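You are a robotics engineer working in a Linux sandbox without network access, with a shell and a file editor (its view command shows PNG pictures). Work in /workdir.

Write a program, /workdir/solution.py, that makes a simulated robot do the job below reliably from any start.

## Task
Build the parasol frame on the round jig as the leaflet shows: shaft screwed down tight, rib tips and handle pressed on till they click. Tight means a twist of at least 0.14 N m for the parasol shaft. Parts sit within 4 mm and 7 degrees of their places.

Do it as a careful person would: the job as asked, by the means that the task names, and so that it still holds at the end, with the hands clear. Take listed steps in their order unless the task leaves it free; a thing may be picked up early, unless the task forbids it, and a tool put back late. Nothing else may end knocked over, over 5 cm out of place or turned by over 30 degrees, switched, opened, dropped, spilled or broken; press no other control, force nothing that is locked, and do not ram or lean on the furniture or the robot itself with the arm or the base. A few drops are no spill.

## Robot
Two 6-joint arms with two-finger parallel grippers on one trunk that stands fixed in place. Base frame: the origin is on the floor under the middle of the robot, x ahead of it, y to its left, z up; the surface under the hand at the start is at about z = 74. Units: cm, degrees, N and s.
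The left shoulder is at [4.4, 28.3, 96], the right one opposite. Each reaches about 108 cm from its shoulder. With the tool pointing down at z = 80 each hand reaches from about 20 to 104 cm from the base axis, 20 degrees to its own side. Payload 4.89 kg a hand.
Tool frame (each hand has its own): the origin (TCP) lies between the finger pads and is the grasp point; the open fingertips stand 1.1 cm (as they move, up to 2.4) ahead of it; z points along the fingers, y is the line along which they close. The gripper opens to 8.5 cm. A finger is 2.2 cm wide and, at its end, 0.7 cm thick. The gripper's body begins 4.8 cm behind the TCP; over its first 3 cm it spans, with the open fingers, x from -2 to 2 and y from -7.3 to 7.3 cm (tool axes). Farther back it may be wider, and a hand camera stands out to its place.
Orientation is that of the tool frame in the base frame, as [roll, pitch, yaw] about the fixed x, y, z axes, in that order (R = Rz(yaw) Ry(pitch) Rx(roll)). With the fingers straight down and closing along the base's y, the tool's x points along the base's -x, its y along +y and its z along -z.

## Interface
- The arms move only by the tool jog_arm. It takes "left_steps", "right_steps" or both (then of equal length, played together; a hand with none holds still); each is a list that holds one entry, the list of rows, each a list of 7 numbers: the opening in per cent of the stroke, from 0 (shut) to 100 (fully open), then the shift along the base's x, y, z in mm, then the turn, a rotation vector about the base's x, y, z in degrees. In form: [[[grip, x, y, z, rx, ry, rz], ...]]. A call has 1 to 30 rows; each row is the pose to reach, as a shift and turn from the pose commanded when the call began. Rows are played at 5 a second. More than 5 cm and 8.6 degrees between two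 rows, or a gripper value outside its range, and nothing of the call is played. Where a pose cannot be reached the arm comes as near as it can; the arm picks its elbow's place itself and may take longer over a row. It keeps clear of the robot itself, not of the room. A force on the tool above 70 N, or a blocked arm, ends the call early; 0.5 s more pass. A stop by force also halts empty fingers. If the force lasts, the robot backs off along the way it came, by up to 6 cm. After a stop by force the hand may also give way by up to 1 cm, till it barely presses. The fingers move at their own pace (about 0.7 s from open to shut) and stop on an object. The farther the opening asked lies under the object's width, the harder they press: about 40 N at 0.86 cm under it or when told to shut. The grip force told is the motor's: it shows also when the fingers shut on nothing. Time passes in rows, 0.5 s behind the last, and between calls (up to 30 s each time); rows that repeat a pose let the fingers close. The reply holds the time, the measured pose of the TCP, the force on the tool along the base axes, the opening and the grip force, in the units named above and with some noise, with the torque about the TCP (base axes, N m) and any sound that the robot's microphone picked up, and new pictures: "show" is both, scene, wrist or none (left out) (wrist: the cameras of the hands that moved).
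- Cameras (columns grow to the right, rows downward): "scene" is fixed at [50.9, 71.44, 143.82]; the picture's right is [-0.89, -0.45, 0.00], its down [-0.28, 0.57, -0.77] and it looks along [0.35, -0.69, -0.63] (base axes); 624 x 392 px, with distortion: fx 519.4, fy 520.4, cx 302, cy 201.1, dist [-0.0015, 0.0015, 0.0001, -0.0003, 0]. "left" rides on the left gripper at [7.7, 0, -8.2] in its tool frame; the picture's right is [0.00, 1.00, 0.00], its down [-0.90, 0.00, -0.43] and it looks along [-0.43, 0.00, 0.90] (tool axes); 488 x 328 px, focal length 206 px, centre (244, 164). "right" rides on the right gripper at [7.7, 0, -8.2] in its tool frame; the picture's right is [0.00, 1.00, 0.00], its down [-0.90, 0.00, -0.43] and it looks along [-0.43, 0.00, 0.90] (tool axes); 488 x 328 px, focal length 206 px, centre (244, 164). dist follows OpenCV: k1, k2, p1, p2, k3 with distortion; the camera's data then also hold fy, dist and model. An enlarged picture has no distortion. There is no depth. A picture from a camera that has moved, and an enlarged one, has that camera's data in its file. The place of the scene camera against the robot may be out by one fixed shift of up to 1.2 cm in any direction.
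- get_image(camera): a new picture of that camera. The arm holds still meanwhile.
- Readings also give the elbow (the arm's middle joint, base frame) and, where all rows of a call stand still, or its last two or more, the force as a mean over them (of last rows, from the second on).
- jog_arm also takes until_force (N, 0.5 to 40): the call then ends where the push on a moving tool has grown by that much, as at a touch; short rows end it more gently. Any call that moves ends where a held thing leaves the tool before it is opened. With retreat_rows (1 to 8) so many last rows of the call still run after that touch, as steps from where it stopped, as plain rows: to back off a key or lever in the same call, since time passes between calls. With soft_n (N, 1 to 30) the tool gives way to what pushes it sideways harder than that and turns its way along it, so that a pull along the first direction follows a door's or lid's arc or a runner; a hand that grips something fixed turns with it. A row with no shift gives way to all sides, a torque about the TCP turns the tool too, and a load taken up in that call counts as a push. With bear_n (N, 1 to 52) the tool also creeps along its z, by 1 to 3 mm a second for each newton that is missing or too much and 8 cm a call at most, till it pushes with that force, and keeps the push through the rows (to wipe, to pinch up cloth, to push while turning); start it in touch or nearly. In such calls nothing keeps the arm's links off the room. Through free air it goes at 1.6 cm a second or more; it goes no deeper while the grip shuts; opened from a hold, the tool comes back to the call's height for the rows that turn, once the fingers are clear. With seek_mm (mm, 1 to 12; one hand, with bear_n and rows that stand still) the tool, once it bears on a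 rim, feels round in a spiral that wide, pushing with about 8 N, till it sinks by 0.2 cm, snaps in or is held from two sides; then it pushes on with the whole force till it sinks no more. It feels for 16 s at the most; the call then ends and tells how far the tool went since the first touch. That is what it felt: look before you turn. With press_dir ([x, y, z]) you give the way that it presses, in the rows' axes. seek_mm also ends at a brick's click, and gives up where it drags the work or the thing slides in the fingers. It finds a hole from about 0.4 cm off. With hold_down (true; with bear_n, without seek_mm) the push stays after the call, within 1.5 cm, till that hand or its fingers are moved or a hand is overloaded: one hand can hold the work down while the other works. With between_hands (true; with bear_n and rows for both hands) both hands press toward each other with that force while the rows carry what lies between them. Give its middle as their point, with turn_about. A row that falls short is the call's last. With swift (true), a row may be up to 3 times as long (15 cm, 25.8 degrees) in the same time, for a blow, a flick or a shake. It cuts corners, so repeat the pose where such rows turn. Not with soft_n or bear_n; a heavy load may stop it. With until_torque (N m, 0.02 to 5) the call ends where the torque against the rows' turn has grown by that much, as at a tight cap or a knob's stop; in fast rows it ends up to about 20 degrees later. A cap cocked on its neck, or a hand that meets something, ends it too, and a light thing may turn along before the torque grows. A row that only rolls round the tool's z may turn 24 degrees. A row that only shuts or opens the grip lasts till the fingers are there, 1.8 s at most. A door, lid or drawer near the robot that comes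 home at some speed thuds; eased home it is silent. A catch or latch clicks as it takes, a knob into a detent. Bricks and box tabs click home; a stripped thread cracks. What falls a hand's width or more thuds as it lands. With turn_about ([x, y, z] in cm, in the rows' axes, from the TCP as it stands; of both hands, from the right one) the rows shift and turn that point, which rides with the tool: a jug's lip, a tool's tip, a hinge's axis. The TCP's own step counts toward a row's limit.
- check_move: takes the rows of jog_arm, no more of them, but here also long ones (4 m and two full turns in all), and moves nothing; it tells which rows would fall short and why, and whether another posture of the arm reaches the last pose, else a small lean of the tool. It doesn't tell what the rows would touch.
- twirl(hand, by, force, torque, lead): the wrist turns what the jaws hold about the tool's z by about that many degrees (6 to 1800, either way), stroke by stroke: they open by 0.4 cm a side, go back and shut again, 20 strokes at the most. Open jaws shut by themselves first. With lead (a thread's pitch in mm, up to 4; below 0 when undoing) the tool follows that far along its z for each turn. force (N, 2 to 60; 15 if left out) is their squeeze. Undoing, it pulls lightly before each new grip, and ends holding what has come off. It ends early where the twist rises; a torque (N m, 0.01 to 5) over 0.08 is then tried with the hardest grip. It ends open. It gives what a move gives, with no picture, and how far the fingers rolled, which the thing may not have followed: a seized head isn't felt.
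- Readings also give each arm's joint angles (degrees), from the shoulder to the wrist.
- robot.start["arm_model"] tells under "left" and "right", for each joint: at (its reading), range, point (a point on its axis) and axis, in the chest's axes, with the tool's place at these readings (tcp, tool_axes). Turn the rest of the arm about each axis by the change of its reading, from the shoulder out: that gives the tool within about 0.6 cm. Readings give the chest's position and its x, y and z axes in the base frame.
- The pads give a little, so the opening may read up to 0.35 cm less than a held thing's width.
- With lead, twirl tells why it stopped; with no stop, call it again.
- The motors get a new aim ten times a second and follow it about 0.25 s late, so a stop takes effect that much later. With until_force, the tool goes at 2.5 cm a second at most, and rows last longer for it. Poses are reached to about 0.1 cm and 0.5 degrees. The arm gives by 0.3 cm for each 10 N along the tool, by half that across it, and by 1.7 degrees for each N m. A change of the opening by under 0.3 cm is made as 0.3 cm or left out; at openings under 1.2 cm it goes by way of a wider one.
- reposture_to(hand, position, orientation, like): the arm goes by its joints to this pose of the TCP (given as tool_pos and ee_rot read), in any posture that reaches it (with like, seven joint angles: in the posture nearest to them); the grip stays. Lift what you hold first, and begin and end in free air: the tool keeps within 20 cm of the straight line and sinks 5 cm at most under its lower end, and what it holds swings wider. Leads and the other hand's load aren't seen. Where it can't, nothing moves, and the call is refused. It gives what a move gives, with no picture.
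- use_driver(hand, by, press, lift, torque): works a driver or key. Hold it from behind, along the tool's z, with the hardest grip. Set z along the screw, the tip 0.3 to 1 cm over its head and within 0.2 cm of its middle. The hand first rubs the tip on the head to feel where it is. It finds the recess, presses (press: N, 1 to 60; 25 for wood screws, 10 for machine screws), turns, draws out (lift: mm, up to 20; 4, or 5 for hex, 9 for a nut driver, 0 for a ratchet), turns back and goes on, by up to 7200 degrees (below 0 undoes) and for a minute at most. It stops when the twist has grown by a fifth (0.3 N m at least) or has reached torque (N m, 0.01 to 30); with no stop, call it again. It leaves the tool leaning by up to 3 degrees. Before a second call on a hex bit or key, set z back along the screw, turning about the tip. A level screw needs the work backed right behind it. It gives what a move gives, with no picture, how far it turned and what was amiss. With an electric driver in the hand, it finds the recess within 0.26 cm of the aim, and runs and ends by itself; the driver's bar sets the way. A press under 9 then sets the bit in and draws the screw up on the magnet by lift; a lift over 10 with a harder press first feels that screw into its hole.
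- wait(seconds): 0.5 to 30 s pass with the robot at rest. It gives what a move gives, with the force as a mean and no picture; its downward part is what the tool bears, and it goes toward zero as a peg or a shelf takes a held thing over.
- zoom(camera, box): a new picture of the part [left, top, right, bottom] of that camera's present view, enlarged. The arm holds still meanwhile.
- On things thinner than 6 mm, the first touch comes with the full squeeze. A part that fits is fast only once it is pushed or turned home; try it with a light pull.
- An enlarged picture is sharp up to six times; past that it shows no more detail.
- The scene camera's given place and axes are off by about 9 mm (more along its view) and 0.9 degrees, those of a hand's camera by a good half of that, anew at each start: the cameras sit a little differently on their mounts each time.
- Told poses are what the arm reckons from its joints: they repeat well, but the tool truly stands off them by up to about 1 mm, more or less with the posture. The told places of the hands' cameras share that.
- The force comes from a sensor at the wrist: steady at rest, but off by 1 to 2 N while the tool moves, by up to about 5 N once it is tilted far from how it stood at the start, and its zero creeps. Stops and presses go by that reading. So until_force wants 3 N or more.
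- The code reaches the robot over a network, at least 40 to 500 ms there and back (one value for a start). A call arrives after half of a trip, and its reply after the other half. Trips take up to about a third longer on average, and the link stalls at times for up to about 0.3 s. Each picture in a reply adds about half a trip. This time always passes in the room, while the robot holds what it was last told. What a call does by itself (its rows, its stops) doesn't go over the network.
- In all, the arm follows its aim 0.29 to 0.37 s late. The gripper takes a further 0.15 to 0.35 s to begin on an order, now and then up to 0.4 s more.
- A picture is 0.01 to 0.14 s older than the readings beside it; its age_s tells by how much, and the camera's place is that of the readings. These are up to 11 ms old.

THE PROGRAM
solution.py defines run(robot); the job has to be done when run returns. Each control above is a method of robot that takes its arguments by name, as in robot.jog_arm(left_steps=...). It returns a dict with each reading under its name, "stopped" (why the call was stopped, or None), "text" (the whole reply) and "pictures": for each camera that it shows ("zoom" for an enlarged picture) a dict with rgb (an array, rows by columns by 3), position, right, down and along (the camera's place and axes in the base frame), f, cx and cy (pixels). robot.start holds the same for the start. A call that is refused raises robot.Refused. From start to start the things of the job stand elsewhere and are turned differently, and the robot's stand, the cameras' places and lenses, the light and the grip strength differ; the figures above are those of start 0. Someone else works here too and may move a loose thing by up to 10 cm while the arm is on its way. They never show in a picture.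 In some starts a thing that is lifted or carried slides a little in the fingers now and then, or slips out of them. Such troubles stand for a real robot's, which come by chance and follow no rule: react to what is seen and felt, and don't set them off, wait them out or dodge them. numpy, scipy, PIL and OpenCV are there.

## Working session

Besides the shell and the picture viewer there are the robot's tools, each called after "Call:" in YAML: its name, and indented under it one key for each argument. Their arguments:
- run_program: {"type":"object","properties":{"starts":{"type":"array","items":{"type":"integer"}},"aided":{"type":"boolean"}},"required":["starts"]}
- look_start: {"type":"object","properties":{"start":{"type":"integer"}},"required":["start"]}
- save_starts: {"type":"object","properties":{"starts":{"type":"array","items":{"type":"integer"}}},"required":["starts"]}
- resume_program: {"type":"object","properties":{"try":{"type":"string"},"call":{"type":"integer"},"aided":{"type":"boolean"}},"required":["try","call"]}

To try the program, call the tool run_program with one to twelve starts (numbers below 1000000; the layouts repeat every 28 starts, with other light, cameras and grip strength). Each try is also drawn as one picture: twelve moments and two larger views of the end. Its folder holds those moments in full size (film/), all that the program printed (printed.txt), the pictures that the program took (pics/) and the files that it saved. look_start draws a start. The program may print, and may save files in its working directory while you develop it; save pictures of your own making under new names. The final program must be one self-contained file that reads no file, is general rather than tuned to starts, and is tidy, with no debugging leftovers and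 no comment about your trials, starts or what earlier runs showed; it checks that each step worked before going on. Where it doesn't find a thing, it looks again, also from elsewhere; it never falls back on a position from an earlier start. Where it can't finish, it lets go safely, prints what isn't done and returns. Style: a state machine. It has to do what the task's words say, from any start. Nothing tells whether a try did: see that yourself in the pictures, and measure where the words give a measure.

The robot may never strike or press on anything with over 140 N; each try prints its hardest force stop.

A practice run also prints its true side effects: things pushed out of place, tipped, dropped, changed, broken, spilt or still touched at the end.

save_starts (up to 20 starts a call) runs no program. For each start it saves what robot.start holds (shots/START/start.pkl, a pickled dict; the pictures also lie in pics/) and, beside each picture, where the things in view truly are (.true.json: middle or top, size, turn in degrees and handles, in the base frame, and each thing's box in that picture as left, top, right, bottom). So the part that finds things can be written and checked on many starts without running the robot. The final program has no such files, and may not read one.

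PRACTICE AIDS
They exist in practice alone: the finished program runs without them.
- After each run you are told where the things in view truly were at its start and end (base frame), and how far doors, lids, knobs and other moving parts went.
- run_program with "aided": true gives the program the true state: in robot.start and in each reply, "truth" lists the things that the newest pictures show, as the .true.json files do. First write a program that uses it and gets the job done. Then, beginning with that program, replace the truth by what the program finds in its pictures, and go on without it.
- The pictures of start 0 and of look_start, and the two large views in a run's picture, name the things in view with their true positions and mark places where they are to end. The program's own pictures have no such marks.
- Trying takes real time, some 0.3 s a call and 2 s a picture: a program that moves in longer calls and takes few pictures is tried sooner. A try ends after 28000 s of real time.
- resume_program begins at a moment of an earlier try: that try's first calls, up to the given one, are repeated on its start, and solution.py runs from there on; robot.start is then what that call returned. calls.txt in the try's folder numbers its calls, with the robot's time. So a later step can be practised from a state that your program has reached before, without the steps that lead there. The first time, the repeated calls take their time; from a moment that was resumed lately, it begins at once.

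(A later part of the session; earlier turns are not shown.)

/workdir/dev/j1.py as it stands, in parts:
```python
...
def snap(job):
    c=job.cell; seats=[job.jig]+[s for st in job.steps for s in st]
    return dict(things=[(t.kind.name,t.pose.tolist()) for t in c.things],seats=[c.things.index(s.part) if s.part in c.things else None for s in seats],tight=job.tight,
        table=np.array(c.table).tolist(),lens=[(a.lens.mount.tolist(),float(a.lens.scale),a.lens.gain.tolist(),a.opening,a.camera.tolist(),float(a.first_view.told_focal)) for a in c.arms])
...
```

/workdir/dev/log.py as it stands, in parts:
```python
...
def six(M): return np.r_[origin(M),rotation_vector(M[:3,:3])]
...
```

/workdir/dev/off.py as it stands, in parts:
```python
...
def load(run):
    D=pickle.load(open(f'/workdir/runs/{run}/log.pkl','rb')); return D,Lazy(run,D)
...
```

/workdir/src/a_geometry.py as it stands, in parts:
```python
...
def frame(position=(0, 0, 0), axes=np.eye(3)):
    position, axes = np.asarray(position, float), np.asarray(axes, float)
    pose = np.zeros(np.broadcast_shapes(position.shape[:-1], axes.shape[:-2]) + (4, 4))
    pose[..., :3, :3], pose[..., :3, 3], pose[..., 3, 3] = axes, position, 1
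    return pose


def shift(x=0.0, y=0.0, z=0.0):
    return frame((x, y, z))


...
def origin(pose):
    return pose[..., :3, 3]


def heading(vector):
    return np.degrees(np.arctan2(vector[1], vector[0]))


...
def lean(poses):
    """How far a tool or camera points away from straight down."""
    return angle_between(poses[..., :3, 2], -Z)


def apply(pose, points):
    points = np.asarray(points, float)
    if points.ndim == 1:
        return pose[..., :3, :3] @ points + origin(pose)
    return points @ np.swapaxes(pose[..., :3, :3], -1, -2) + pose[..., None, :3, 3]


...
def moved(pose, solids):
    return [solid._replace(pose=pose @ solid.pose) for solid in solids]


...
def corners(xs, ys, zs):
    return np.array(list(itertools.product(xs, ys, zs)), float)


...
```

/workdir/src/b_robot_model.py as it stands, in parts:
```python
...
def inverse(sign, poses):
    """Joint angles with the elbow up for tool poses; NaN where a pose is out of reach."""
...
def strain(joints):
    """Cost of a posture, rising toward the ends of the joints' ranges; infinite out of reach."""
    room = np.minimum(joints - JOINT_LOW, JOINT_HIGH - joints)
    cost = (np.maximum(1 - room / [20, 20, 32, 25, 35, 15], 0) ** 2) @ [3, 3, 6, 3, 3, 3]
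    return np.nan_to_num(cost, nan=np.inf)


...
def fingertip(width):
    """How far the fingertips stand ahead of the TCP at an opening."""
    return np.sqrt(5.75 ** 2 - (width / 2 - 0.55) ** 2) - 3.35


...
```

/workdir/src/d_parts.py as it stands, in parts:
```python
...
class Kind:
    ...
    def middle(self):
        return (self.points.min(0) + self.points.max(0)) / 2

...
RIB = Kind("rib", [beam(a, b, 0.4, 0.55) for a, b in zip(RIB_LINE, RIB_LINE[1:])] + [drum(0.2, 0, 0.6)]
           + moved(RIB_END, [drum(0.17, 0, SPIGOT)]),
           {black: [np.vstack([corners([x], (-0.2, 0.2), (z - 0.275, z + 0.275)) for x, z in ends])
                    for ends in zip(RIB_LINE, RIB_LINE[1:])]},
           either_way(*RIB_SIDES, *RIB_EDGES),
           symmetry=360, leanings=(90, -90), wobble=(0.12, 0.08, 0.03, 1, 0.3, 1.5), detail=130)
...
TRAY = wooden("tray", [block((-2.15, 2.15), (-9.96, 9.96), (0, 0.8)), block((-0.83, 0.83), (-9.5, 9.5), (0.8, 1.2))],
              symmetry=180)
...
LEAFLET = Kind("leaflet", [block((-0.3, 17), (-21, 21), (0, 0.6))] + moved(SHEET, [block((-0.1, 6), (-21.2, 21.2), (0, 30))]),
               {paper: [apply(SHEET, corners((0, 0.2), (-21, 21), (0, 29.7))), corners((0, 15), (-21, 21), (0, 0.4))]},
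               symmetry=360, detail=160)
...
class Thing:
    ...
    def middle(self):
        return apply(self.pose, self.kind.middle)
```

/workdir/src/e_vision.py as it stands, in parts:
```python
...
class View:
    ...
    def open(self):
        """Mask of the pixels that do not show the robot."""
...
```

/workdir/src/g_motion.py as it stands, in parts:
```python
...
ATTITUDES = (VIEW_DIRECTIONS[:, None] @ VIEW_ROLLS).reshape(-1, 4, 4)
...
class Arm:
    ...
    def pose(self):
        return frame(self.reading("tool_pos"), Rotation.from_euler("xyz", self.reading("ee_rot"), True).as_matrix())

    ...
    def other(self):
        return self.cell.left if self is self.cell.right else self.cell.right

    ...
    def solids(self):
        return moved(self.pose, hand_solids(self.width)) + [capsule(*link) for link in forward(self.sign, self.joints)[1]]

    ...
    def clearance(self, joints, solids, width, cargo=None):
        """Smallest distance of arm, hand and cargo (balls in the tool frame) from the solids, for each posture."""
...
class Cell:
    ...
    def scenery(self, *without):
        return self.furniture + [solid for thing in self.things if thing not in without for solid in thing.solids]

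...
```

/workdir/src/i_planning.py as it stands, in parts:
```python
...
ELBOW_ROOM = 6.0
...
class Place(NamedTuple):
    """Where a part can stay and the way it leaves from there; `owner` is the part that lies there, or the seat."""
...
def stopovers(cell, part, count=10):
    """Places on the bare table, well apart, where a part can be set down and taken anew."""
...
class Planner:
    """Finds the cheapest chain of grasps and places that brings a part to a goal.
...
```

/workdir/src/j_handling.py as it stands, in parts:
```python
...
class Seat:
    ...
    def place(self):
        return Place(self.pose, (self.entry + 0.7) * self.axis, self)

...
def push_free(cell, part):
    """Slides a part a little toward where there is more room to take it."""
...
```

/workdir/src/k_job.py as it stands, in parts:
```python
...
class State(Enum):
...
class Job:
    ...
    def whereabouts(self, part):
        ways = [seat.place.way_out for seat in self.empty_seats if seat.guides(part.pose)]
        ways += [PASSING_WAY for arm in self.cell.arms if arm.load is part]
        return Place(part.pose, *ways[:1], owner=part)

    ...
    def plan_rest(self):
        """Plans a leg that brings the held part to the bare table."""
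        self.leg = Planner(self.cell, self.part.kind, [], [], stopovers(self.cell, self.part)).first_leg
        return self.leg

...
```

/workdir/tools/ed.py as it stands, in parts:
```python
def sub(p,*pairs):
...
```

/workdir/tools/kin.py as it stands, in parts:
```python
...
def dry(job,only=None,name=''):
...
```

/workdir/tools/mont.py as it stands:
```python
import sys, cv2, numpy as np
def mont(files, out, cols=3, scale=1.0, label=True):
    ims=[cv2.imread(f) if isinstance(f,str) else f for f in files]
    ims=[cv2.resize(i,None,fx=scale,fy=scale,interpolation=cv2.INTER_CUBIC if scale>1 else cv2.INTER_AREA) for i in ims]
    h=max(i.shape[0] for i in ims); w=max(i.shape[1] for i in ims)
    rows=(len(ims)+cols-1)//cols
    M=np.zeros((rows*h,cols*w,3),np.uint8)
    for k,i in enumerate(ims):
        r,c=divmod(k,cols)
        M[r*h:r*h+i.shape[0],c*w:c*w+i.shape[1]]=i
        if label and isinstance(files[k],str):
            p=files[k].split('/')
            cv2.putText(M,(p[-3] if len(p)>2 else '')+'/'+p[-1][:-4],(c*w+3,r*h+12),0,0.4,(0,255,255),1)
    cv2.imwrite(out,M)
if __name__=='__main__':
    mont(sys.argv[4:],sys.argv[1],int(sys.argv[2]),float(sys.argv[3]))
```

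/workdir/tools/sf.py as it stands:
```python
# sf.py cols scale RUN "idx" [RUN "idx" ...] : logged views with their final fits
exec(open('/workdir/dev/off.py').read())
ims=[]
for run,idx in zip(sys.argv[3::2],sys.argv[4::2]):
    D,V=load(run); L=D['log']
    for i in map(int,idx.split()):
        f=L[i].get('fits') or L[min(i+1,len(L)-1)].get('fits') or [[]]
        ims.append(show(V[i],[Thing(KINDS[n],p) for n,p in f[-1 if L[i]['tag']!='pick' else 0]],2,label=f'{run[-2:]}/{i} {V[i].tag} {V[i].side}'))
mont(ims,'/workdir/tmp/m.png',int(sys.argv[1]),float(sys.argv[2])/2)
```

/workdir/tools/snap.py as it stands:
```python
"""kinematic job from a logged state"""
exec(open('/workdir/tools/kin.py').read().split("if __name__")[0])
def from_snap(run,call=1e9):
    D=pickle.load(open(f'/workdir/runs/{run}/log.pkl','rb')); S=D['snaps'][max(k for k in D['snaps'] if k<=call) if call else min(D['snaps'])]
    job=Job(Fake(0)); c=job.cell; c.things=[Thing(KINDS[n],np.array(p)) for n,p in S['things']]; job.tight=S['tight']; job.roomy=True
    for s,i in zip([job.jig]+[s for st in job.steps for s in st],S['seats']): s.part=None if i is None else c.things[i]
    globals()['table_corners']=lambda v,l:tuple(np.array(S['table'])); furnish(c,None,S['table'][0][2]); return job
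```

```bash
cd /workdir && cat dev/off.py | head -60; python3 tools/sf.py 4 0.7 023_start16 "9 10 11 12 13 14 15 24 25 26 27 28"
```

```text
import glob,pickle,sys,time,json
for f in sorted(glob.glob('/workdir/src/*.py')): exec(compile(open(f).read(),f,'exec'))
sys.path.insert(0,'/workdir/tools')
from mont import mont
np.set_printoptions(precision=2,suppress=True,linewidth=200)
KINDS={k.name:k for k in (JIG,*INVENTORY)}
class Lazy:
    def __init__(s,run,D): s.run,s.D=run,D
    def __len__(s): return len(s.D['log'])
    def __getitem__(s,i):
        if isinstance(i,slice): return [s[j] for j in range(*i.indices(len(s)))]
        D=s.D; l=dict(D['log'][i])
        if 'img' in l:
            n,a,b=l['img']; f=open(f'/workdir/runs/{s.run}/{n}','rb'); f.seek(a); l['rgb']=cv2.imdecode(np.frombuffer(f.read(b),'u1'),1)
        elif 'rgb' not in l: l['rgb']=np.zeros((328,488,3),'u1')
        class Rb: start=dict(D['start'],**l['read'])
        c=Cell(Rb); v=View(l,Lens(*l['lens']),c.left.solids+c.right.solids); v.tag=l['tag']; v.side=l['side']; v.read=l['read']; v.cell=c; v.call=l.get('call'); v.truth=l.get('truth')
        v.things=[Thing(KINDS[n],p) for n,p in l['things'] if n in KINDS]; return v
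def load(run):
    D=pickle.load(open(f'/workdir/runs/{run}/log.pkl','rb')); return D,Lazy(run,D)
def show(v,gs=(),s=1,reach=.2,label=''):
    im=cv2.resize((255*np.clip(v.rgb[...,::-1]/230,0,1)**.8).astype('u1'),None,fx=s,fy=s,interpolation=cv2.INTER_CUBIC)
    for g in gs:
        if isinstance(g,Thing): g=Guess(g.kind,g.pose,RESTING,around=[x for t in gs if t is not g for x in moved(t.pose,t.kind.solids)])
        P,F,O,_=g.edges(v,np.zeros(3),reach)
        for p,f,o in zip(P,F,O):
            cv2.circle(im,tuple(np.round((v.pixels(p)+.5)*s-.5).astype(int).tolist()),1 if s>1 else 0,(0,255,255) if o==o else (255,0,255),-1)
            if o==o and s>1: cv2.circle(im,tuple(np.round((v.pixels(p+o*f)+.5)*s-.5).astype(int).tolist()),0,(255,255,0))
    if v.pose[2,1]>0: im=im[::-1,::-1].copy()
    cv2.putText(im,label,(3,14*s),0,.5*s,(255,255,255),s)
    return im
def six(M): return np.r_[origin(M),rotation_vector(M[:3,:3])]
def truths(n):
    T={}
    for f in glob.glob(f'/workdir/shots/{n%28}/pics/*.true.json'):
        for t in json.load(open(f))['things']: T[t['name'],tuple(t['centre'])]=t
    return list(T.values())
```

View /workdir/tmp/m.png

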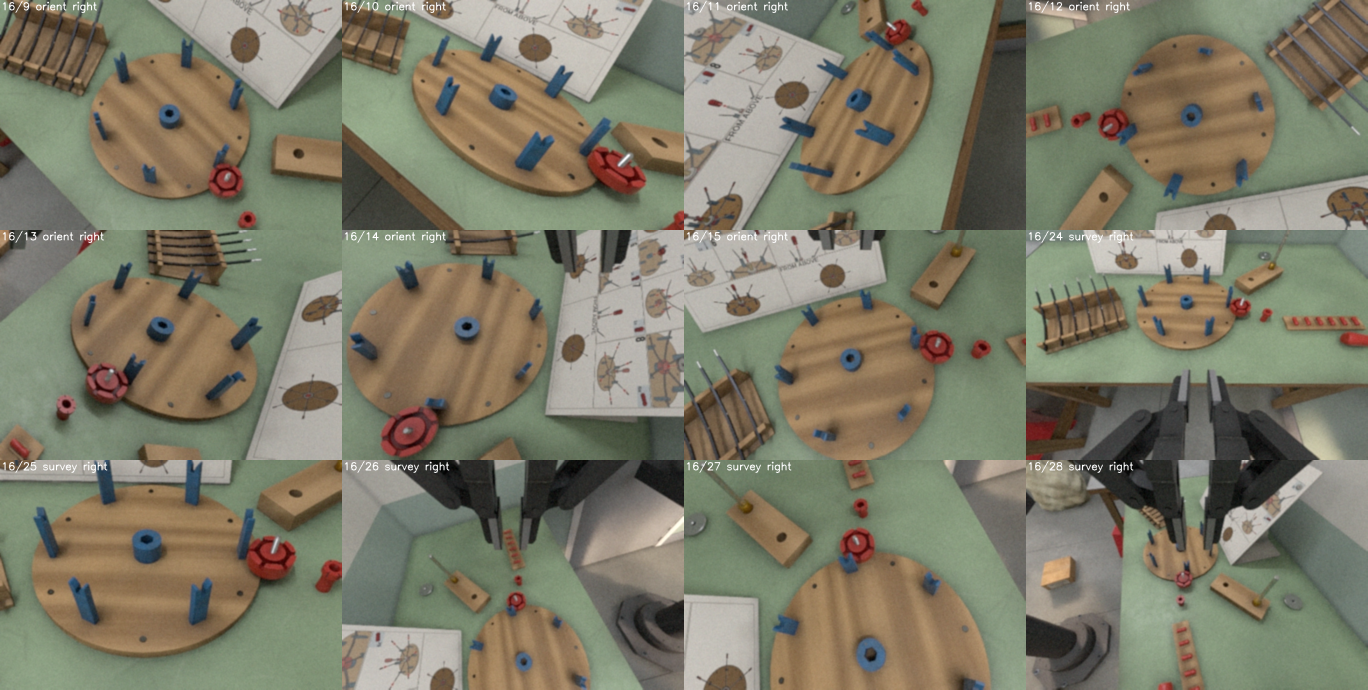

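```bash
cd /workdir && cat src/b_robot_model.py && cat > tmp/b2.py <<'E'
exec(open('/workdir/tools/snap.py').read())
job=from_snap('023_start17'); c=job.cell; print([(p.kind.name,p.middle) for p in job.loose]); p=min(job.loose,key=lambda p:norm(p.middle-[96.9,-6,74.5]))
print(p.middle,p.pose[:3,2],job.jig.part.middle,[origin(s.pose) for s in job.empty_seats])
L=next(t for t in c.things if t.kind is LEAFLET); print(six(L.pose))
def cost():
    s=[Place(p.pose,owner=p)]; P=Planner(c,p.kind,s,[],s); L=P.first_leg
    return L and (round(P.cost,1),L.arm.side,L.grasp.station.width,lean(L.start.pose@L.grasp.pose).round(),heading((L.start.pose@L.grasp.pose)[:3,2]).round(),inverse(L.arm.sign,L.start.pose@L.grasp.pose).round())
T=list(c.things)
for names in ([],['leaflet'],['shaft','handle','runner'],['leaflet','shaft','handle','runner'],['leaflet','rib'],['leaflet','jig'],['jig']):
    c.things=[t for t in T if t.kind.name not in names]; print(names,cost())
c.things=T; P0=p.pose; L0=L.pose
for dl in (0,2,4):
  L.pose=L0@shift(dl)
  for d in ([0,0],[0,2],[0,4],[0,-2],[1,0],[2,0],[-1,-4],[-2,-6],[-4,-9]):
    p.pose=shift(*d)@P0; print(dl,d,cost())
E
timeout 500 python3 tmp/b2.py
```

```text
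# ---------------------------------------------------------------- model of the arms

UPPER_ARM, FOREARM, WRIST_SIDE, WRIST_AHEAD, HAND_LENGTH = 42.5, 39.2, 13.4, 10.0, 24.2
JOINT_LOW = np.array([-100, -50, 7, -62, 14, -171.0])
JOINT_HIGH = np.array([100, 108, 150, 268, 166, 171.0])
JOINT_LEVER = np.array([1.4, 1.4, 0.8, 0.45, 0.42, 0.2])
STROKE = 8.5
DOWN = frame(axes=np.diag([-1.0, 1, -1]))


def shoulder(sign):
    """Where the first two joints meet; `sign` is +1 for the right arm and -1 for the left."""
    return np.array([6.0, -42.0 * sign, 96.0])


def forward(sign, joints):
    """Tool poses, and the links as (end, end, radius), for rows of joint angles."""
    q = np.moveaxis(np.radians(joints), -1, 0)[..., None]
    outward = X * np.cos(q[0]) + Y * np.sin(sign * q[0])
    inward = sign * np.cross(Z, outward)

    def leaning(angle):
        return outward * np.sin(angle) + Z * np.cos(angle)

    pitch = q[1] + q[2] - q[3] + np.pi / 2
    ahead = leaning(pitch)
    z = leaning(pitch + np.pi / 2) * np.sin(q[4]) + inward * np.cos(q[4])
    x = -ahead * np.cos(q[5]) - np.cross(z, ahead) * np.sin(sign * q[5])
    elbow = shoulder(sign) + UPPER_ARM * leaning(q[1])
    wrist = elbow + FOREARM * leaning(q[1] + q[2])
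    knuckle = wrist + WRIST_SIDE * inward
    pose = frame(knuckle + WRIST_AHEAD * ahead + HAND_LENGTH * z, np.stack([x, np.cross(z, x), z], -1))
    return pose, [(shoulder(sign) + 13.8 * inward, elbow + 13.8 * inward, 7.0), (elbow, elbow + 14 * inward, 7.5),
                  (elbow, wrist, 5.2), (wrist - 2 * inward, knuckle, 5.0),
                  (knuckle - 2.2 * ahead, knuckle + WRIST_AHEAD * ahead, 4.8)]


def inverse(sign, poses):
    """Joint angles with the elbow up for tool poses; NaN where a pose is out of reach."""
    x, z = poses[..., :3, 0], poses[..., :3, 2]
    flange = origin(poses) - HAND_LENGTH * z - shoulder(sign)
    with np.errstate(invalid="ignore", divide="ignore"):
        pan = np.arctan2(flange[..., 1], flange[..., 0]) - sign * np.arcsin(WRIST_SIDE / norm(flange[..., :2], axis=-1))
        outward = np.stack([np.cos(pan), np.sin(pan), 0 * pan], -1)
        across = np.cross(Z, outward)
        ahead = unit(np.cross(z, across))
        wrist = flange - WRIST_AHEAD * ahead
        far, up = (wrist * outward).sum(-1), wrist[..., 2]
        bend = np.arccos((far ** 2 + up ** 2 - UPPER_ARM ** 2 - FOREARM ** 2) / (2 * UPPER_ARM * FOREARM))
        lift = np.arctan2(far, up) - np.arctan2(FOREARM * np.sin(bend), UPPER_ARM + FOREARM * np.cos(bend))
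        pitch = lift + bend + np.pi / 2 - np.arctan2((ahead * outward).sum(-1), ahead[..., 2])
        tilt = np.arccos(sign * (z * across).sum(-1))
        roll = sign * np.arctan2(-(x * np.cross(z, ahead)).sum(-1), -(x * ahead).sum(-1))
        joints = np.degrees(np.stack([sign * pan, lift, bend, pitch, tilt, roll], -1))
        allowed = ((joints > JOINT_LOW) & (joints < JOINT_HIGH)).all(-1, keepdims=True)
    return np.where(allowed, joints, np.nan)


def strain(joints):
    """Cost of a posture, rising toward the ends of the joints' ranges; infinite out of reach."""
    room = np.minimum(joints - JOINT_LOW, JOINT_HIGH - joints)
    cost = (np.maximum(1 - room / [20, 20, 32, 25, 35, 15], 0) ** 2) @ [3, 3, 6, 3, 3, 3]
    return np.nan_to_num(cost, nan=np.inf)


def swing(first, last):
    """Roughly how far the arm's parts travel between two postures."""
    return norm((last - first) * JOINT_LEVER, axis=-1)


def fingertip(width):
    """How far the fingertips stand ahead of the TCP at an opening."""
    return np.sqrt(5.75 ** 2 - (width / 2 - 0.55) ** 2) - 3.35


def hand_solids(width):
    """The hand in the tool frame; the first two solids are the pads."""
    tip, face = fingertip(width), width / 2
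    finger = [block((-1.1, 1.1), (face, face + 0.7), (tip - 3.75, tip)),
              block((-0.75, 0.75), (face + 0.4, face + 1.3), (tip - 3.75, tip - 0.6)),
              block((-1.95, 1.95), (face + 0.3, face + 3.1), (tip - 6.2, tip - 3.75)),
              block((-1.6, 1.6), (3.0, 6.3 + face / 4.25), (-9.0, -4.8))]
    body = [block((-2, 2), (-4.2, 4.2), (-10, -4.8)), drum(4.0, -31.0, -8.5), block((-5.5, -3), (-1.7, 1.7), (-12, -8)),
            beam((3.5, -12.0), (9.6, -9.0), 3.0, 2.4)]
    return [half for solid in finger for half in (solid, *moved(turn(Z, 180), [solid]))] + body


@lru_cache(maxsize=None)
def hand_balls(width):
    """Balls that fill the hand, with a margin round all but the fingers' ends."""
    solids = hand_solids(width)
    return np.vstack([balls(solids[:4]), balls(solids[4:]) + [0, 0, 0, 0.45]])
[('rib tip', array([96.89, -5.97, 74.38]))]
[96.89 -5.97 74.38] [ 0.92 -0.38  0.01] [82.32 -4.   77.38] [array([67.29,  4.63, 82.24])]
[99.09 -8.76 74.16  0.21  0.18 -5.31]
[] None
['leaflet'] None
['shaft', 'handle', 'runner'] None
['leaflet', 'shaft', 'handle', 'runner'] None
['leaflet', 'rib'] None
['leaflet', 'jig'] None
['jig'] None
0 [0, 0] None
0 [0, 2] None
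0 [0, 4] None
0 [0, -2] None
0 [1, 0] None
0 [2, 0] None
0 [-1, -4] None
0 [-2, -6] None
0 [-4, -9] None
2 [0, 0] None
2 [0, 2] None
2 [0, 4] None
2 [0, -2] None
2 [1, 0] None
2 [2, 0] None
2 [-1, -4] None
2 [-2, -6] None
2 [-4, -9] None
4 [0, 0] None
4 [0, 2] None
4 [0, 4] None
4 [0, -2] None
4 [1, 0] None
4 [2, 0] None
4 [-1, -4] None
4 [-2, -6] None
4 [-4, -9] None
```

```bash
cd /workdir && cat > tmp/b3.py <<'E'
exec(open('/workdir/tmp/b2.py').read().split("for names")[0])
print(c.table,[(t.kind.name,t.middle.round(1).tolist()) for t in T])
for keep in ([],['jig'],['leaflet'],['rib'],['shaft','handle'],['jig','leaflet'],['jig','rib'],['jig','rib','rib tip'],['jig','shaft','handle']):
    c.things=[t for t in T if t.kind.name in keep or t is p]; print(keep,cost())
E
timeout 500 python3 tmp/b3.py
```

```text
[('rib tip', array([96.89, -5.97, 74.38]))]
[96.89 -5.97 74.38] [ 0.92 -0.38  0.01] [82.32 -4.   77.38] [array([67.29,  4.63, 82.24])]
[99.09 -8.76 74.16  0.21  0.18 -5.31]
(array([ 61.5 , -64.  ,  73.93]), array([120.  ,  56.  ,  73.93])) [('jig', [82.3, -4.0, 77.4]), ('crown', [82.3, -4.0, 77.2]), ('rib', [90.4, 0.8, 80.4]), ('rib', [82.2, 5.4, 80.4]), ('rib', [74.2, 0.7, 80.4]), ('rib', [74.2, -8.6, 80.4]), ('rib', [82.3, -13.3, 80.4]), ('rib', [90.4, -8.6, 80.4]), ('keeper disc', [82.3, -4.0, 79.8]), ('shaft', [82.2, -4.1, 87.3]), ('runner', [82.3, -4.0, 85.4]), ('handle', [82.2, -4.1, 95.2]), ('rib tip', [98.2, 5.4, 82.7]), ('rib tip', [82.1, 14.5, 82.7]), ('rib tip', [66.3, -13.2, 82.7]), ('rib tip', [82.3, -22.4, 82.7]), ('rib tip', [98.3, -13.1, 82.7]), ('leaflet', [106.6, -9.5, 87.3]), ('rack', [87.6, 28.6, 76.3]), ('stand', [89.2, -38.4, 75.3]), ('tray', [72.8, -37.4, 74.5]), ('rib tip', [96.9, -6.0, 74.4])]
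[] (np.float64(10.9), 'right', 1.0, np.float64(31.0), np.float64(-23.0), array([ 19.,  78.,  30., 131., 110.,  37.]))
['jig'] None
['leaflet'] (np.float64(10.9), 'right', 1.0, np.float64(31.0), np.float64(-23.0), array([ 19.,  78.,  30., 131., 110.,  37.]))
['rib'] (np.float64(18.9), 'right', 1.0, np.float64(21.0), np.float64(-23.0), array([ 17.,  84.,  12., 112., 103.,  38.]))
['shaft', 'handle'] (np.float64(11.2), 'right', 2.55, np.float64(30.0), np.float64(66.0), array([  7.,  76.,  32., 124.,  65., 123.]))
['jig', 'leaflet'] None
['jig', 'rib'] None
['jig', 'rib', 'rib tip'] None
['jig', 'shaft', 'handle'] None
```

```bash
cd /workdir && cat > tmp/b4.py <<'E'
exec(open('/workdir/tmp/b2.py').read().split("for names")[0])
J=job.jig.part.middle
tips = apply(ATTITUDES, corners((-1.1, 1.1), (-0.9, 0.9), [0]))
def touch(pt):
    tools = frame(pt - tips[..., 2].min(1, keepdims=True) * Z) @ ATTITUDES @ shift(z=-fingertip(0)); n=0
    for arm in c.arms:
        q=inverse(arm.sign,tools); q=q[strain(q)<8]
        if len(q): n+=(arm.clearance(q,c.scenery(p),0)>.1).sum()
    return n
print('touch');
for dx in range(18,8,-1):
    print(dx,' '.join('%3d'%touch(np.array([J[0]+dx,J[1]+dy,74.15+1.2*(np.hypot(dx,dy)<14)])) for dy in range(-18,19,2)),flush=True)
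E
timeout 550 python3 tmp/b4.py
```

```text
[('rib tip', array([96.89, -5.97, 74.38]))]
[96.89 -5.97 74.38] [ 0.92 -0.38  0.01] [82.32 -4.   77.38] [array([67.29,  4.63, 82.24])]
[99.09 -8.76 74.16  0.21  0.18 -5.31]
touch
18   0   0   0   0   0   0   0   0   0   0   0   0   0   0   0   2  12  49 202
17   0   0   0   0   0   0   0   0   0   0   0   0   0   2  40  84 145 207 196
16   0   0   0   0   0   0   0   0   1   5   3   2   7  13  64 123 158 189 224
15  20  29  47  59  53  21   0   1   1   1   1   4   4  34  88 132 180 200 249
14 171 194 152 123  84  26   1   0   0   0   0   0   3  38 107 166 173 197 275
13 304 298 218 170 114  29   1   7  10  28  20  10   2  46 119 151 208 269 300
12 375 352 264 201 124   6  10   2  10  22  26   7  11  14 121 173 218 278 298
11 434 404 307 236  98  70   0   1  14  24  17   4   0  65  82 194 223 298 324
10 463 467 372 268  13  99   0   0   7  14  21   0   0  72  12 223 286 324 335
9 466 446 402 198 271 101   0   0  14   0  18   0   0  92 232 151 308 330 369
```

```bash
cd /workdir && grep -n -B12 -A2 "!! the right arm stopped" runs/023_start17/trace.txt | cut -c1-150 | sed 's/  */ /g; s/ M \[[^]]*\]//' | head -40; cat tools/drops.py | head -30
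```

```text
1291- fit rib tip sup 0.90 seen 1.00 d [ 0.01 0. 0.16 0.03 -0. -0. ]
1292- 933 r 11 uf [79.79, -32.18, 76.87] F [-0.7, -0.4, 0.3] w 1.92 0.0 
1293- 934 r 3 [79.87, -32.1, 76.78] F [-0.5, -0.1, 0.2] w 1.92 0.1 
1294- 935 r 14 uf [79.86, -32.13, 76.37] F [-0.4, -0.1, 1.5] w 1.92 0.0 stopped in row 10 (right hand): the force on the too
1295- 936 r 3 [79.86, -32.14, 76.39] F [-0.5, 0.1, 1.5] w 1.04 44.5 
1296- 937 r 9 uf [79.85, -32.14, 79.83] F [-0.8, -0.3, -0.6] w 1.04 45.1 
1297-HOVER call 937 t 2389.7
1298-INSERT call 937 t 2389.7
1299- 938 r 11 uf [90.83, -22.73, 85.0] F [-0.6, -0.3, 0.4] w 1.04 45.3 
1300- 939 r 9 uf [92.78, -12.36, 86.49] F [-0.1, -0.9, 0.6] w 1.04 44.4 
1301- 940 r 16 uf [92.61, 7.86, 101.71] F [-1.1, -1.0, 0.1] w 1.04 45.3 
1302- 941 r 10 uf [90.56, 10.65, 98.06] F [-0.7, -0.4, 0.5] w 0.0 33.5 thud stopped in row 3 (right hand): the held thing l
1303: !! the right arm stopped on its way: stopped in row 3 (right hand): the held thing left the tool; the commanded pose is now the measured one
1304-RECOVER call 941 t 2418.5
1305- 942 r 3 [90.55, 10.66, 98.06] F [-0.4, -0.5, 0.7] w 1.0 0.0 
"""where injected parts truly came to rest"""
import sys,re,glob,pickle,numpy as np
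NAME={'rib':'parasol rib','crown':'red crown','keeper disc':'keeper disc','shaft':'parasol shaft','runner':'red runner','handle':'red handle','rib tip':'red rib tip'}
for d in sorted(glob.glob(f'/workdir/runs/{sys.argv[1]}*')):
    L=pickle.load(open(d+'/log.pkl','rb'))['log']; P=open(d+'/printed.txt').read(); jig=next(p for n,p in L[-1]['things'] if n=='jig')[:3,3]
    for k,at,call,rest in re.findall(r'inject (.*?) \[(.*?)\] (\d+)\n.*\n((?:(?!inject)[A-Z_]+:.*\n)*)',P):
        if len(sys.argv)>2 and k not in sys.argv[2].split(','): continue
        call=int(call); T=lambda a,b:[t for l in L if a<l['call']<b for t in l.get('truth') or [] if t['name']==NAME[k]]
        old=[t['centre'] for t in T(0,call)] or [[0,0,0]]; new=[t for t in T(call,call+48) if np.linalg.norm(np.subtract(old,t['centre']),axis=1).min()>.45]
        t=new[-1] if new else None
        print(d[-2:],k,(np.array(at.split(),float)-jig).round().astype(int),'->',t and ((t['centre']-jig).round(1).tolist(),t['yaw'],t['tilt']),'setbacks',rest.count('\n'))
```

```bash
cd /workdir && cat > tmp/b5.py <<'E'
exec(open('/workdir/tmp/b2.py').read().split("for names")[0])
L.pose=L.pose@shift(float(sys.argv[1])); J=job.jig.part.middle
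for i in range(7):
    t=time.time(); r=push_free(c,p); k=cost(); print(i,r,(p.middle-J)[:2],k,round(time.time()-t),flush=True)
    if k: break
E
export OMP_NUM_THREADS=1; (timeout 550 python3 tmp/b5.py 2.8 > tmp/o1.txt 2>&1 &) ; timeout 550 python3 tmp/b5.py 4.2; sleep 20; cat tmp/o1.txt; grep -c MAKE_ROOM runs/023*/trace.txt; python3 - <<'E'
import pickle,glob,numpy as np
for d in sorted(glob.glob('/workdir/runs/023_*')):
    D=pickle.load(open(d+'/log.pkl','rb')); S=D['snaps']; o=[]
    for k in (min(S),max(S)):
        T=dict((n,np.array(p)) for n,p in S[k]['things']); o.append((T['leaflet'][:2,3]-T['jig'][:2,3]).round(1) if 'leaflet' in T else None)
    print(d[-2:],T['jig'][:2,3].round(),o)
E
```

```text
[('rib tip', array([96.89, -5.97, 74.38]))]
[96.89 -5.97 74.38] [ 0.92 -0.38  0.01] [82.32 -4.   77.38] [array([67.29,  4.63, 82.24])]
[99.09 -8.76 74.16  0.21  0.18 -5.31]
0 False [14.57 -1.96] None 10
1 False [14.57 -1.96] None 10
2 False [14.57 -1.96] None 10
3 False [14.57 -1.96] None 12
4 False [14.57 -1.96] None 12
5 False [14.57 -1.96] None 12
6 False [14.57 -1.96] None 12
[('rib tip', array([96.89, -5.97, 74.38]))]
[96.89 -5.97 74.38] [ 0.92 -0.38  0.01] [82.32 -4.   77.38] [array([67.29,  4.63, 82.24])]
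[99.09 -8.76 74.16  0.21  0.18 -5.31]
0 False [14.57 -1.96] None 10
1 False [14.57 -1.96] None 10
2 False [14.57 -1.96] None 10
3 False [14.57 -1.96] None 12
4 False [14.57 -1.96] None 12
5 False [14.57 -1.96] None 12
6 False [14.57 -1.96] None 11
runs/023_start14/trace.txt:1
runs/023_start15/trace.txt:1
runs/023_start16/trace.txt:1
runs/023_start17/trace.txt:1
runs/023_start18/trace.txt:1
runs/023_start19/trace.txt:1
runs/023_start20/trace.txt:1
runs/023_start21/trace.txt:1
runs/023_start22/trace.txt:1
runs/023_start23/trace.txt:1
runs/023_start24/trace.txt:1
runs/023_start25/trace.txt:1
14 [ 87. -14.] [array([16.3, 13.4]), array([16.3, 13.4])]
15 [82. -9.] [array([15.3, -7. ]), array([15.6, -7.2])]
16 [82.  1.] [array([15.4,  9.7]), array([15.5,  9.9])]
17 [82. -4.] [array([16.6, -4.7]), array([16.8, -4.8])]
18 [87.  1.] [array([16.2, -3.3]), array([16.3, -3.4])]
19 [ 87. -14.] [array([16.6, -3.3]), array([16.7, -3.3])]
20 [82. -4.] [array([17.3, 10.4]), array([17.3, 10.4])]
21 [82. -9.] [array([17.2, -1.9]), array([16.9, -1.7])]
22 [82. -4.] [array([16.9,  4.3]), array([17.1,  4.4])]
23 [82. -4.] [array([16.4,  1.9]), array([16. ,  1.9])]
24 [87. -4.] [array([17.8,  6.7]), array([18.2,  6.1])]
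25 [87. -9.] [array([18.2,  1.8]), array([18.3,  1.8])]
```

```bash
cd /workdir && cat tools/ed.py | head -30; tools/e <<'E'
sub('i_', '''class Planner:
''', '''def over_rails(cell):
    """The room just over the tray's small rails, between which the fingers would catch."""
    trays = [thing for thing in cell.things if thing.kind is TRAY]
    return [solid for tray in trays for solid in moved(shift(z=0.3), tray.solids[1:])]


class Planner:
''', '''            solids = self.cell.scenery(part, self.part) + arm.other.parked
''', '''            solids = self.cell.scenery(part, self.part) + over_rails(self.cell) + arm.other.parked
''', '''def room_left(''', '''def plan_lift(cell, starts):
    """A leg that just takes the part at one of the starts; None if no hand gets round any of them."""
    return Planner(cell, starts[0].owner.kind, starts, [], starts).first_leg


def plan_aside(cell, other, start):
    """A leg that sets another part down where it leaves the part at a start free to be taken, if there is one."""
    def frees(pose):
        other.pose, kept = pose, other.pose
        leg, other.pose = plan_lift(cell, [start]), kept
        return leg is not None

    places = stopovers(cell, other)
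    places = [place for place in places if norm(origin(place.pose) - origin(start.pose)) > 3 * ELBOW_ROOM]
    while places and frees(frame()):
        leg = Planner(cell, other.kind, [Place(other.pose, owner=other)], [], places).first_leg
        if leg is None or frees(leg.end.pose):
            return leg
        places = [place for place in places if norm(origin(place.pose) - origin(leg.end.pose)) > ELBOW_ROOM]
    return None


def room_left(''')
sub('k_', '''    NUDGE = auto()
''', '''    CLEAR = auto()
    NUDGE = auto()
''', '''        if starts and not Planner(cell, kind, starts, [], starts).first_leg:
            self.part = starts[0].owner
            return State.NUDGE
''', '''        if starts and not plan_lift(cell, starts):
            self.part = starts[0].owner
            return State.CLEAR
''', '''        return (Planner(cell, RIB, [start] + spares, between, [goal]).first_leg
                or Planner(cell, RIB, [start], [], [start]).first_leg)
''', '''        return Planner(cell, RIB, [start] + spares, between, [goal]).first_leg or plan_lift(cell, [start])
''', '''        if kind is not RIB:
''', '''        if cell.holder and self.part.kind is not kind:
            self.plan_rest()
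        elif kind is not RIB:
''', '''    def nudge(self):''', '''    def clear(self):
        """Has a loose part set aside if that is what keeps the hands from the next one."""
        others = [thing for thing in self.cell.things if thing.kind.stations and thing not in [self.part, *self.fitted]]
        others.sort(key=lambda other: norm(other.middle - self.part.middle))
        legs = (plan_aside(self.cell, other, self.whereabouts(self.part)) for other in others[:4])
        self.leg = next(filter(None, legs), None)
        if self.leg is None:
            return State.NUDGE
        self.setbacks += 0.25
        return State.PICK

    def nudge(self):''')
E
cat > tmp/b6.py <<'E'
exec(open('/workdir/tools/snap.py').read())
job=from_snap(sys.argv[1],int(sys.argv[2])); dry(job,sys.argv[3].split(',') if len(sys.argv)>3 else None,sys.argv[1])
E
export OMP_NUM_THREADS=1; timeout 500 python3 tmp/b6.py 023_start16 100000 "keeper disc,shaft,runner,handle"
```

```text
def sub(p,*pairs):
    import glob
    p=glob.glob('/workdir/src/'+p+'*')[0] if not p.startswith('/') else p; s=open(p).read()
    for a,b in zip(pairs[::2],pairs[1::2]):
        if isinstance(a,tuple):
            assert s.count(a[0])==1,(a[0],s.count(a[0])); i=s.index(a[0]); j=s.index(a[1],i+1) if a[1] else len(s); s=s[:i]+b+s[j:]
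        else:
            assert s.count(a)==1,(a,s.count(a)); s=s.replace(a,b)
    open(p,'w').write(s)
The parasol frame is built.
== 023_start16 jig [82.  1.] t=262 cpu=8 haft:r1 20>20 e46 table | disc:r0 50>50 e80 -106 | haft:r1 20>20 e60 -121 | nner:l0 30>30 e59 -120 | ndle:r0 37>50 e79 -123
```

```bash
cd /workdir && grep -n -B16 -A6 "!! the left arm has no free" runs/023_start17/trace.txt | cut -c1-150 | sed 's/  */ /g; s/ M \[[^]]*\]//' | head -40; grep -n "crown does not\|^INSERT" runs/023_start17/trace.txt | head -6
```

```text
929- 681 r 3 [82.21, -3.75, 99.3] F [-0.4, 0.4, -0.7] w 2.32 36.5 
930- 682 r 23 uf [82.23, -3.75, 98.79] F [-0.3, 0.1, 0.5] w 2.28 36.6 stopped in row 9 (right hand): the force on the tool 
931- 683 r 4 uf [82.28, -3.84, 99.25] F [-0.3, 0.6, -0.6] w 2.28 36.8 
932- 684 r 3 [81.66, -3.8, 99.31] F [0.3, 0.7, -0.2] w 2.28 36.8 
933- 685 r 23 uf [81.7, -3.66, 96.82] F [0.2, 0.6, -0.1] w 2.28 37.2 
934- 686 r 30 uf [81.74, -3.6, 88.12] F [0.3, 0.7, 0.0] w 2.28 36.9 
935- 687 r 9 uf [81.69, -3.65, 87.78] F [0.6, 0.3, 0.6] w 2.28 36.3 stopped in row 7 (right hand): the force on the tool c
936-CHECK call 687 t 1771.2
937- 688 r 3 [81.69, -3.65, 87.78] F [0.1, 0.4, -0.1] w 3.28 0.0 
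938- 689 r 7 [80.08, -2.18, 91.35] F [0.2, 0.5, -0.8] w 3.28 0.0 
939- 690 zoom left pic 185
940- 691 zoom right pic 186
941- fit runner sup 0.97 seen 1.74 d [-0.07 -0.07 0.06 -0.28 1.39 0. ]
942-PLAN call 691 t 1775.1
943- leg right handle w 2.95 c 0.8 lean 33.0 33.0 [ 69.45 -49.78 75.15] [ 81.88 -33.37 75.2 ]
944-PICK call 691 t 1775.1
945: !! the left arm has no free way to [ 42. 30. 106.]
946-RECOVER call 691 t 1775.1
947- 692 l 9 uf [65.66, -5.21, 94.76] F [-0.5, -0.7, -3.3] w 4.68 0.1 
948- 693 r 9 uf [80.06, -2.17, 94.37] F [0.2, 0.8, -0.7] w 3.28 0.0 
949-SURVEY call 693 t 1790.7
950- 694 r 9 [78.35, -2.46, 107.81] F [-0.5, 0.5, -0.4] w 3.28 0.1 
951- 695 r 17 [41.99, -29.97, 105.98] F [0.1, -0.1, -0.1] w 3.28 0.0 
142:INSERT call 123 t 330.8
196:  !! the crown does not go in
210:INSERT call 166 t 428.9
259:  !! the crown does not go in
273:INSERT call 204 t 513.6
314:INSERT call 228 t 583.6
```

```bash
cd /workdir && tools/tr 023_start17 672 682; echo ...; tools/tr 023_start17 112 240 | grep -v "fit jig" | cut -c1-100 | head -130
```

```text
 672 r 22 uf [81.82 -3.51 89.61] F [-.1 .0 -.1] w 2.32 36.4
 673 r 22 uf [81.84 -3.57 99.26] F [-.4 .5 -.5] w 2.32 36.9
 674 zoom right pic 183
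 675 l 30 [68.44 -5.41 94.73] F [-1.4 -1.0 -2.9] w 4.68 .1
 676 l 4 [68.63 -5.41 94.65] F [-1.1 -1.3 -3.2] w 4.68 .1
 677 zoom left pic 184
 fit runner sup .92 seen 1.54 d [-.02 -. . -.04 .25 -.02]
 fit jig sup .93 seen .14 d [-. -. -. . -. -.]
 fit crown sup .00 seen .00 d [ . -. . . -. -.]
 fit shaft sup .92 seen .54 d [-.01 . . .1 .05 -. ]
 fit runner sup .93 seen 1.54 d [-.1 -.01 .01 -.1 .67 -.05]
 fit runner sup .93 seen 1.54 d [ .06 .03 .01 -.06 .09 -.03]
 hold d [-.1 -.01 .01 -.1 .67 -.05]
 678 r 3 [81.81 -4.04 99.33] F [.1 1.3 -.6] w 2.32 36.5
 679 r 24 uf [81.79 -4.06 98.77] F [-.1 .8 .0] w 2.32 36.7 stopped in row 9 (right hand): the force on the tool changed by as muc
 680 r 4 uf [81.85 -4.14 99.29] F [-.1 .6 -.4] w 2.32 36.4
 681 r 3 [82.21 -3.75 99.3] F [-.4 .4 -.7] w 2.32 36.5
 682 r 23 uf [82.23 -3.75 98.79] F [-.3 .1 .5] w 2.28 36.6 stopped in row 9 (right hand): the force on the tool changed by as muc
...
 112 r 13 [74.62 -20.48 93.38] F [.1 .1 -.9] w 1.48 .0
 113 get_image right pic 48
 114 zoom right pic 49
 115 r 18 [82.89 -30.33 94.43] F [-.1 .6 -.7] w 1.48 .1
 116 get_image right pic 50
 117 zoom right pic 51
PLAN call 117 t 296.9
 leg right crown w 5.2 c .0 lean .0 .0 [ 81.11 -21.88 73.99] [82.32 -4. 75.53]
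PICK call 117 t 296.9
 118 r 11 [81.29 -21.57 84.53] F [-.5 -.6 .1] w 6.16 .1
 119 r 6 [81.15 -21.85 81.71] F [-.2 -.5 .1] w 6.16 .0
 120 zoom right pic 52
 fit crown sup .87 seen 1.00 d [ .03 .07 .1 .05 -.06 -.07]
 fit crown sup .87 seen 1.00 d [-.02 -.01 .04 -. -.02 -5.95]
 fit crown sup .87 seen 1.00 d [ -.02 -.01 .04 -.03 -.02 -11.95]
 fit crown sup .64 seen 1.00 d [-.03 -.01 .03 .01 -.03 -.35]
 fit crown sup .64 seen 1.00 d [-.03 -. .03 -.01 -.03 -3.51]
 fit crown sup .63 seen 1.00 d [-.03 -. .03 -.01 -.03 -4.9 ]
 fit crown sup .64 seen 1.00 d [-.03 . .03 .02 -.05 3.3 ]
 fit crown sup .66 seen 1.00 d [-.03 . .03 .02 -.06 6.04]
 fit crown sup .87 seen 1.00 d [-.02 .01 .04 .03 -.06 11.99]
 fit crown sup .87 seen 1.00 d [-.02 .01 .04 .01 -.05 6.02]
 121 r 12 uf [81.16 -21.84 77.65] F [-.7 .0 .5] w 6.16 .2
 122 r 3 [81.15 -21.85 77.68] F [-.3 .0 .5] w 5.24 42.1
 123 r 9 uf [81.12 -21.87 81.13] F [-.1 .1 -.5] w 5.24 42.0
HOVER call 123 t 330.8
INSERT call 123 t 330.8
 124 r 9 uf [85.17 -23.4 81.89] F [-.6 .2 -.4] w 5.24 42.4
 125 r 8 uf [89.61 -17.79 85.31] F [-.4 .1 -.8] w 5.24 41.9
 126 r 12 uf [82.33 -4.1 81.58] F [.0 -1.0 -.1] w 5.24 42.2
 127 zoom right pic 53
 128 l 18 [67.13 11.44 92.9] F [-.7 -.1 -2.0] w .0 35.3
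 129 l 10 [63.69 -6.09 86.59] F [-1.0 -.3 -2.5] w .0 35.7
 130 zoom left pic 54
 fit crown sup .74 seen 1.65 d [-.03 .01 -.01 -.26 -.06 -.01]
 fit crown sup .75 seen 1.66 d [-.06 -.04 -.06 -.63 .06 -.09]
 fit crown sup .74 seen 1.65 d [-. -.01 -.09 -.2 -.23 -.11]
 hold d [-.03 .01 -.01 -.26 -.06 -.01]
 131 r 3 [82.36 -3.92 81.59] F [-.2 .2 -.5] w 5.24 42.4
 132 r 23 uf [82.28 -3.93 80.85] F [-1.2 -.5 .1] w 5.24 42.1 stopped in row 10 (right hand): the for
 133 r 4 uf [82.31 -3.93 81.62] F [-.2 .4 -1.0] w 5.24 42.2
 134 r 3 [82.32 -3.92 81.59] F [-.2 .0 -.5] w 5.24 42.0
 135 r 23 uf [82.27 -3.93 80.84] F [-1.1 -.3 -.1] w 5.24 42.0 stopped in row 10 (right hand): the fo
 136 r 4 uf [82.31 -3.93 81.59] F [-.5 -.2 -.9] w 5.24 42.3
 137 r 3 [82.35 -3.99 81.55] F [-.5 .1 -.7] w 5.24 41.9
 138 r 23 uf [82.32 -3.94 80.87] F [-.7 -.1 .4] w 5.24 42.3 stopped in row 10 (right hand): the forc
 139 r 4 uf [82.36 -4.03 81.57] F [-.6 .4 -.7] w 5.24 42.1
 140 zoom right pic 55
 141 l 18 [63.64 -3.81 86.77] F [-1.3 -.2 -2.8] w .0 35.6
 142 zoom left pic 56
 fit crown sup .80 seen 1.37 d [-.01 -.01 -.01 -.08 -.02 -.07]
 fit crown sup .80 seen 1.38 d [-.04 -.05 -.03 -.26 .12 -.13]
 fit crown sup .80 seen 1.38 d [-.01 -.01 -.06 -.06 -.14 -.09]
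 hold d [-.04 -.05 -.03 -.26 .12 -.13]
 143 r 4 [82.27 -3.9 81.61] F [-.2 -.1 -.8] w 5.24 42.2
 144 r 3 [82.4 -3.8 81.65] F [-.6 .1 -.8] w 5.24 41.9
 145 r 3 [82.3 -3.88 81.63] F [-.7 -.2 -.3] w 5.24 42.4
 146 r 23 uf [82.22 -3.92 80.79] F [-1.1 -.3 .4] w 5.24 41.9 stopped in row 10 (right hand): the for
 147 r 4 uf [82.3 -3.86 81.69] F [-.3 -.2 -.7] w 5.24 41.8
 148 r 5 [82.22 -3.92 81.63] F [-.6 .1 -.6] w 5.24 41.7
 149 r 23 uf [82.17 -3.92 80.73] F [-1.1 .2 .2] w 5.24 41.4 stopped in row 11 (right hand): the forc
 150 r 4 uf [82.22 -4.02 81.63] F [-.3 -.1 -.5] w 5.24 42.3
 151 r 5 [82.43 -3.9 81.61] F [-.7 .3 -.6] w 5.24 42.2
 152 r 23 uf [82.41 -3.93 80.96] F [-.9 -.7 .6] w 5.24 42.1 stopped in row 9 (right hand): the force
 153 r 4 uf [82.38 -3.93 81.67] F [-.7 -.1 -.9] w 5.24 41.6
 154 zoom right pic 57
 155 l 18 [63.72 -5.84 86.72] F [-1.1 -.5 -2.8] w .0 35.5
 156 zoom left pic 58
 fit crown sup .78 seen 1.66 d [ .01 -.02 -.01 -.2 -.05 -.02]
 fit crown sup .77 seen 1.65 d [ .02 -.03 -.05 -.28 -.08 -.06]
 fit crown sup .77 seen 1.66 d [-. -.02 -.08 -.12 -.11 -.06]
 hold d [ .01 -.02 -.01 -.2 -.05 -.02]
 157 r 5 [82.25 -3.8 81.68] F [-.3 -.3 -1.0] w 5.24 42.3
 158 r 3 [82.22 -3.95 81.56] F [-.2 .0 -.5] w 5.24 42.5
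 159 r 3 [82.17 -3.85 81.65] F [-.5 .1 -.4] w 5.24 41.7
 160 r 23 uf [82.22 -3.88 80.79] F [-1.0 -.9 .0] w 5.24 42.5 stopped in row 11 (right hand): the for
 161 r 4 uf [82.24 -3.81 81.63] F [-.7 -.2 -.8] w 5.24 41.8
 !! the crown does not go in
RECOVER call 161 t 414.8
INSPECT call 161 t 414.8
 162 zoom right pic 59
 163 l 10 [69.03 8.97 86.16] F [-1.9 -.9 -3.1] w .0 35.4
 164 l 15 [75.51 7.05 84.67] F [-3.5 -1.1 -3.6] w .0 36.3
 165 zoom left pic 60
 fit crown sup .77 seen 1.85 d [ .02 -.01 .01 .23 -.13 .08]
 fit crown sup .76 seen 1.86 d [ .04 . .04 .43 -.33 .09]
 fit crown sup .76 seen 1.87 d [ . -. . .09 .07 .06]
 hold d [ .02 -.01 .01 .23 -.13 .08]
PLAN call 165 t 421.8
HOVER call 165 t 421.8
 166 l 22 [41.96 29.97 106.0] F [.4 -.1 -.1] w .0 36.1
INSERT call 166 t 428.9
 167 r 22 uf [82.87 -6.35 83.67] F [-.7 -.2 -.6] w 5.24 42.0
 168 r 22 uf [82.26 -4.1 81.6] F [-.2 -.1 -.3] w 5.24 42.3
 169 zoom right pic 61
 170 l 21 [66.28 5.23 87.34] F [-3.2 -.9 -3.9] w .0 35.8
 171 zoom left pic 62
 fit crown sup .80 seen 1.40 d [-.02 .02 -.01 .08 .09 -.03]
 fit crown sup .80 seen 1.41 d [-.02 .03 -.08 .2 .12 -.02]
 fit crown sup .79 seen 1.40 d [-.04 -.01 -.07 .16 .02 .02]
 hold d [-.02 .02 -.01 .08 .09 -.03]
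 172 r 23 uf [82.15 -4.07 80.69] F [-1.6 .2 -.2] w 5.24 42.6 stopped in row 11 (right hand): the for
 173 r 4 uf [82.3 -4.11 81.69] F [-.5 -.1 -.4] w 5.24 42.3
 174 r 3 [82.29 -4.11 81.67] F [-.4 .0 -.7] w 5.24 42.7
 175 r 24 uf [82.17 -4.09 80.75] F [-2.0 1.6 1.1] w 5.24 42.1 stopped in row 11 (right hand): the fo
 176 r 4 uf [82.19 -4.19 81.67] F [-.2 -.1 -.4] w 5.24 41.6
 177 r 3 [82.34 -3.95 81.57] F [-.4 -.1 -.5] w 5.24 42.2
 178 r 3 [82.41 -4.05 81.65] F [-.6 .2 -.4] w 5.24 42.2
 179 r 3 [82.26 -4.03 81.67] F [-.6 -.3 -.6] w 5.24 42.0
 180 r 24 uf [82.2 -4.05 80.75] F [-1.0 -.2 .0] w 5.24 41.8 stopped in row 11 (right hand): the forc
 181 r 4 uf [82.31 -3.99 81.66] F [-.4 .0 -.6] w 5.24 42.2
 182 zoom right pic 63
 183 l 9 [55.86 3.16 88.72] F [-2.2 -.8 -4.4] w .0 35.9
 184 zoom left pic 64
 fit crown sup .85 seen 1.64 d [-.01 .01 -.01 .05 .31 .03]
 fit crown sup .85 seen 1.63 d [-.02 .02 -.05 .09 .47 .07]
 fit crown sup .85 seen 1.64 d [-.01 .01 -.1 .22 .05 .07]
 hold d [-.02 .02 -.05 .09 .47 .07]
 185 r 4 [82.19 -4.13 81.69] F [-.1 .4 -.1] w 5.24 42.3
 186 r 23 uf [82.14 -4.05 80.71] F [-.1 .1 .7] w 5.24 41.9 stopped in row 12 (right hand): the force
 187 r 4 uf [82.19 -4.06 81.72] F [-.4 .2 -1.2] w 5.24 41.5
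 188 r 5 [82.36 -4.14 81.66] F [-.7 .1 -.4] w 5.24 41.6
 189 r 23 uf [82.31 -4.08 80.88] F [-2.5 1.8 1.1] w 5.24 41.7 stopped in row 10 (right hand): the fo
 190 r 4 uf [82.34 -4.14 81.71] F [-.4 -.3 -.5] w 5.24 42.5
 191 r 5 [82.19 -3.97 81.7] F [-.1 .2 -.6] w 5.24 42.1
 192 r 23 uf [82.19 -3.98 80.85] F [-1.0 -.3 .3] w 5.24 41.9 stopped in row 11 (right hand): the for
 193 r 4 uf [82.29 -3.95 81.69] F [-.8 .1 -.8] w 5.24 41.9
 194 zoom right pic 65
 195 l 10 [64.73 2.86 86.65] F [-2.8 -1.2 -3.9] w .0 34.9
 196 zoom left pic 66
```

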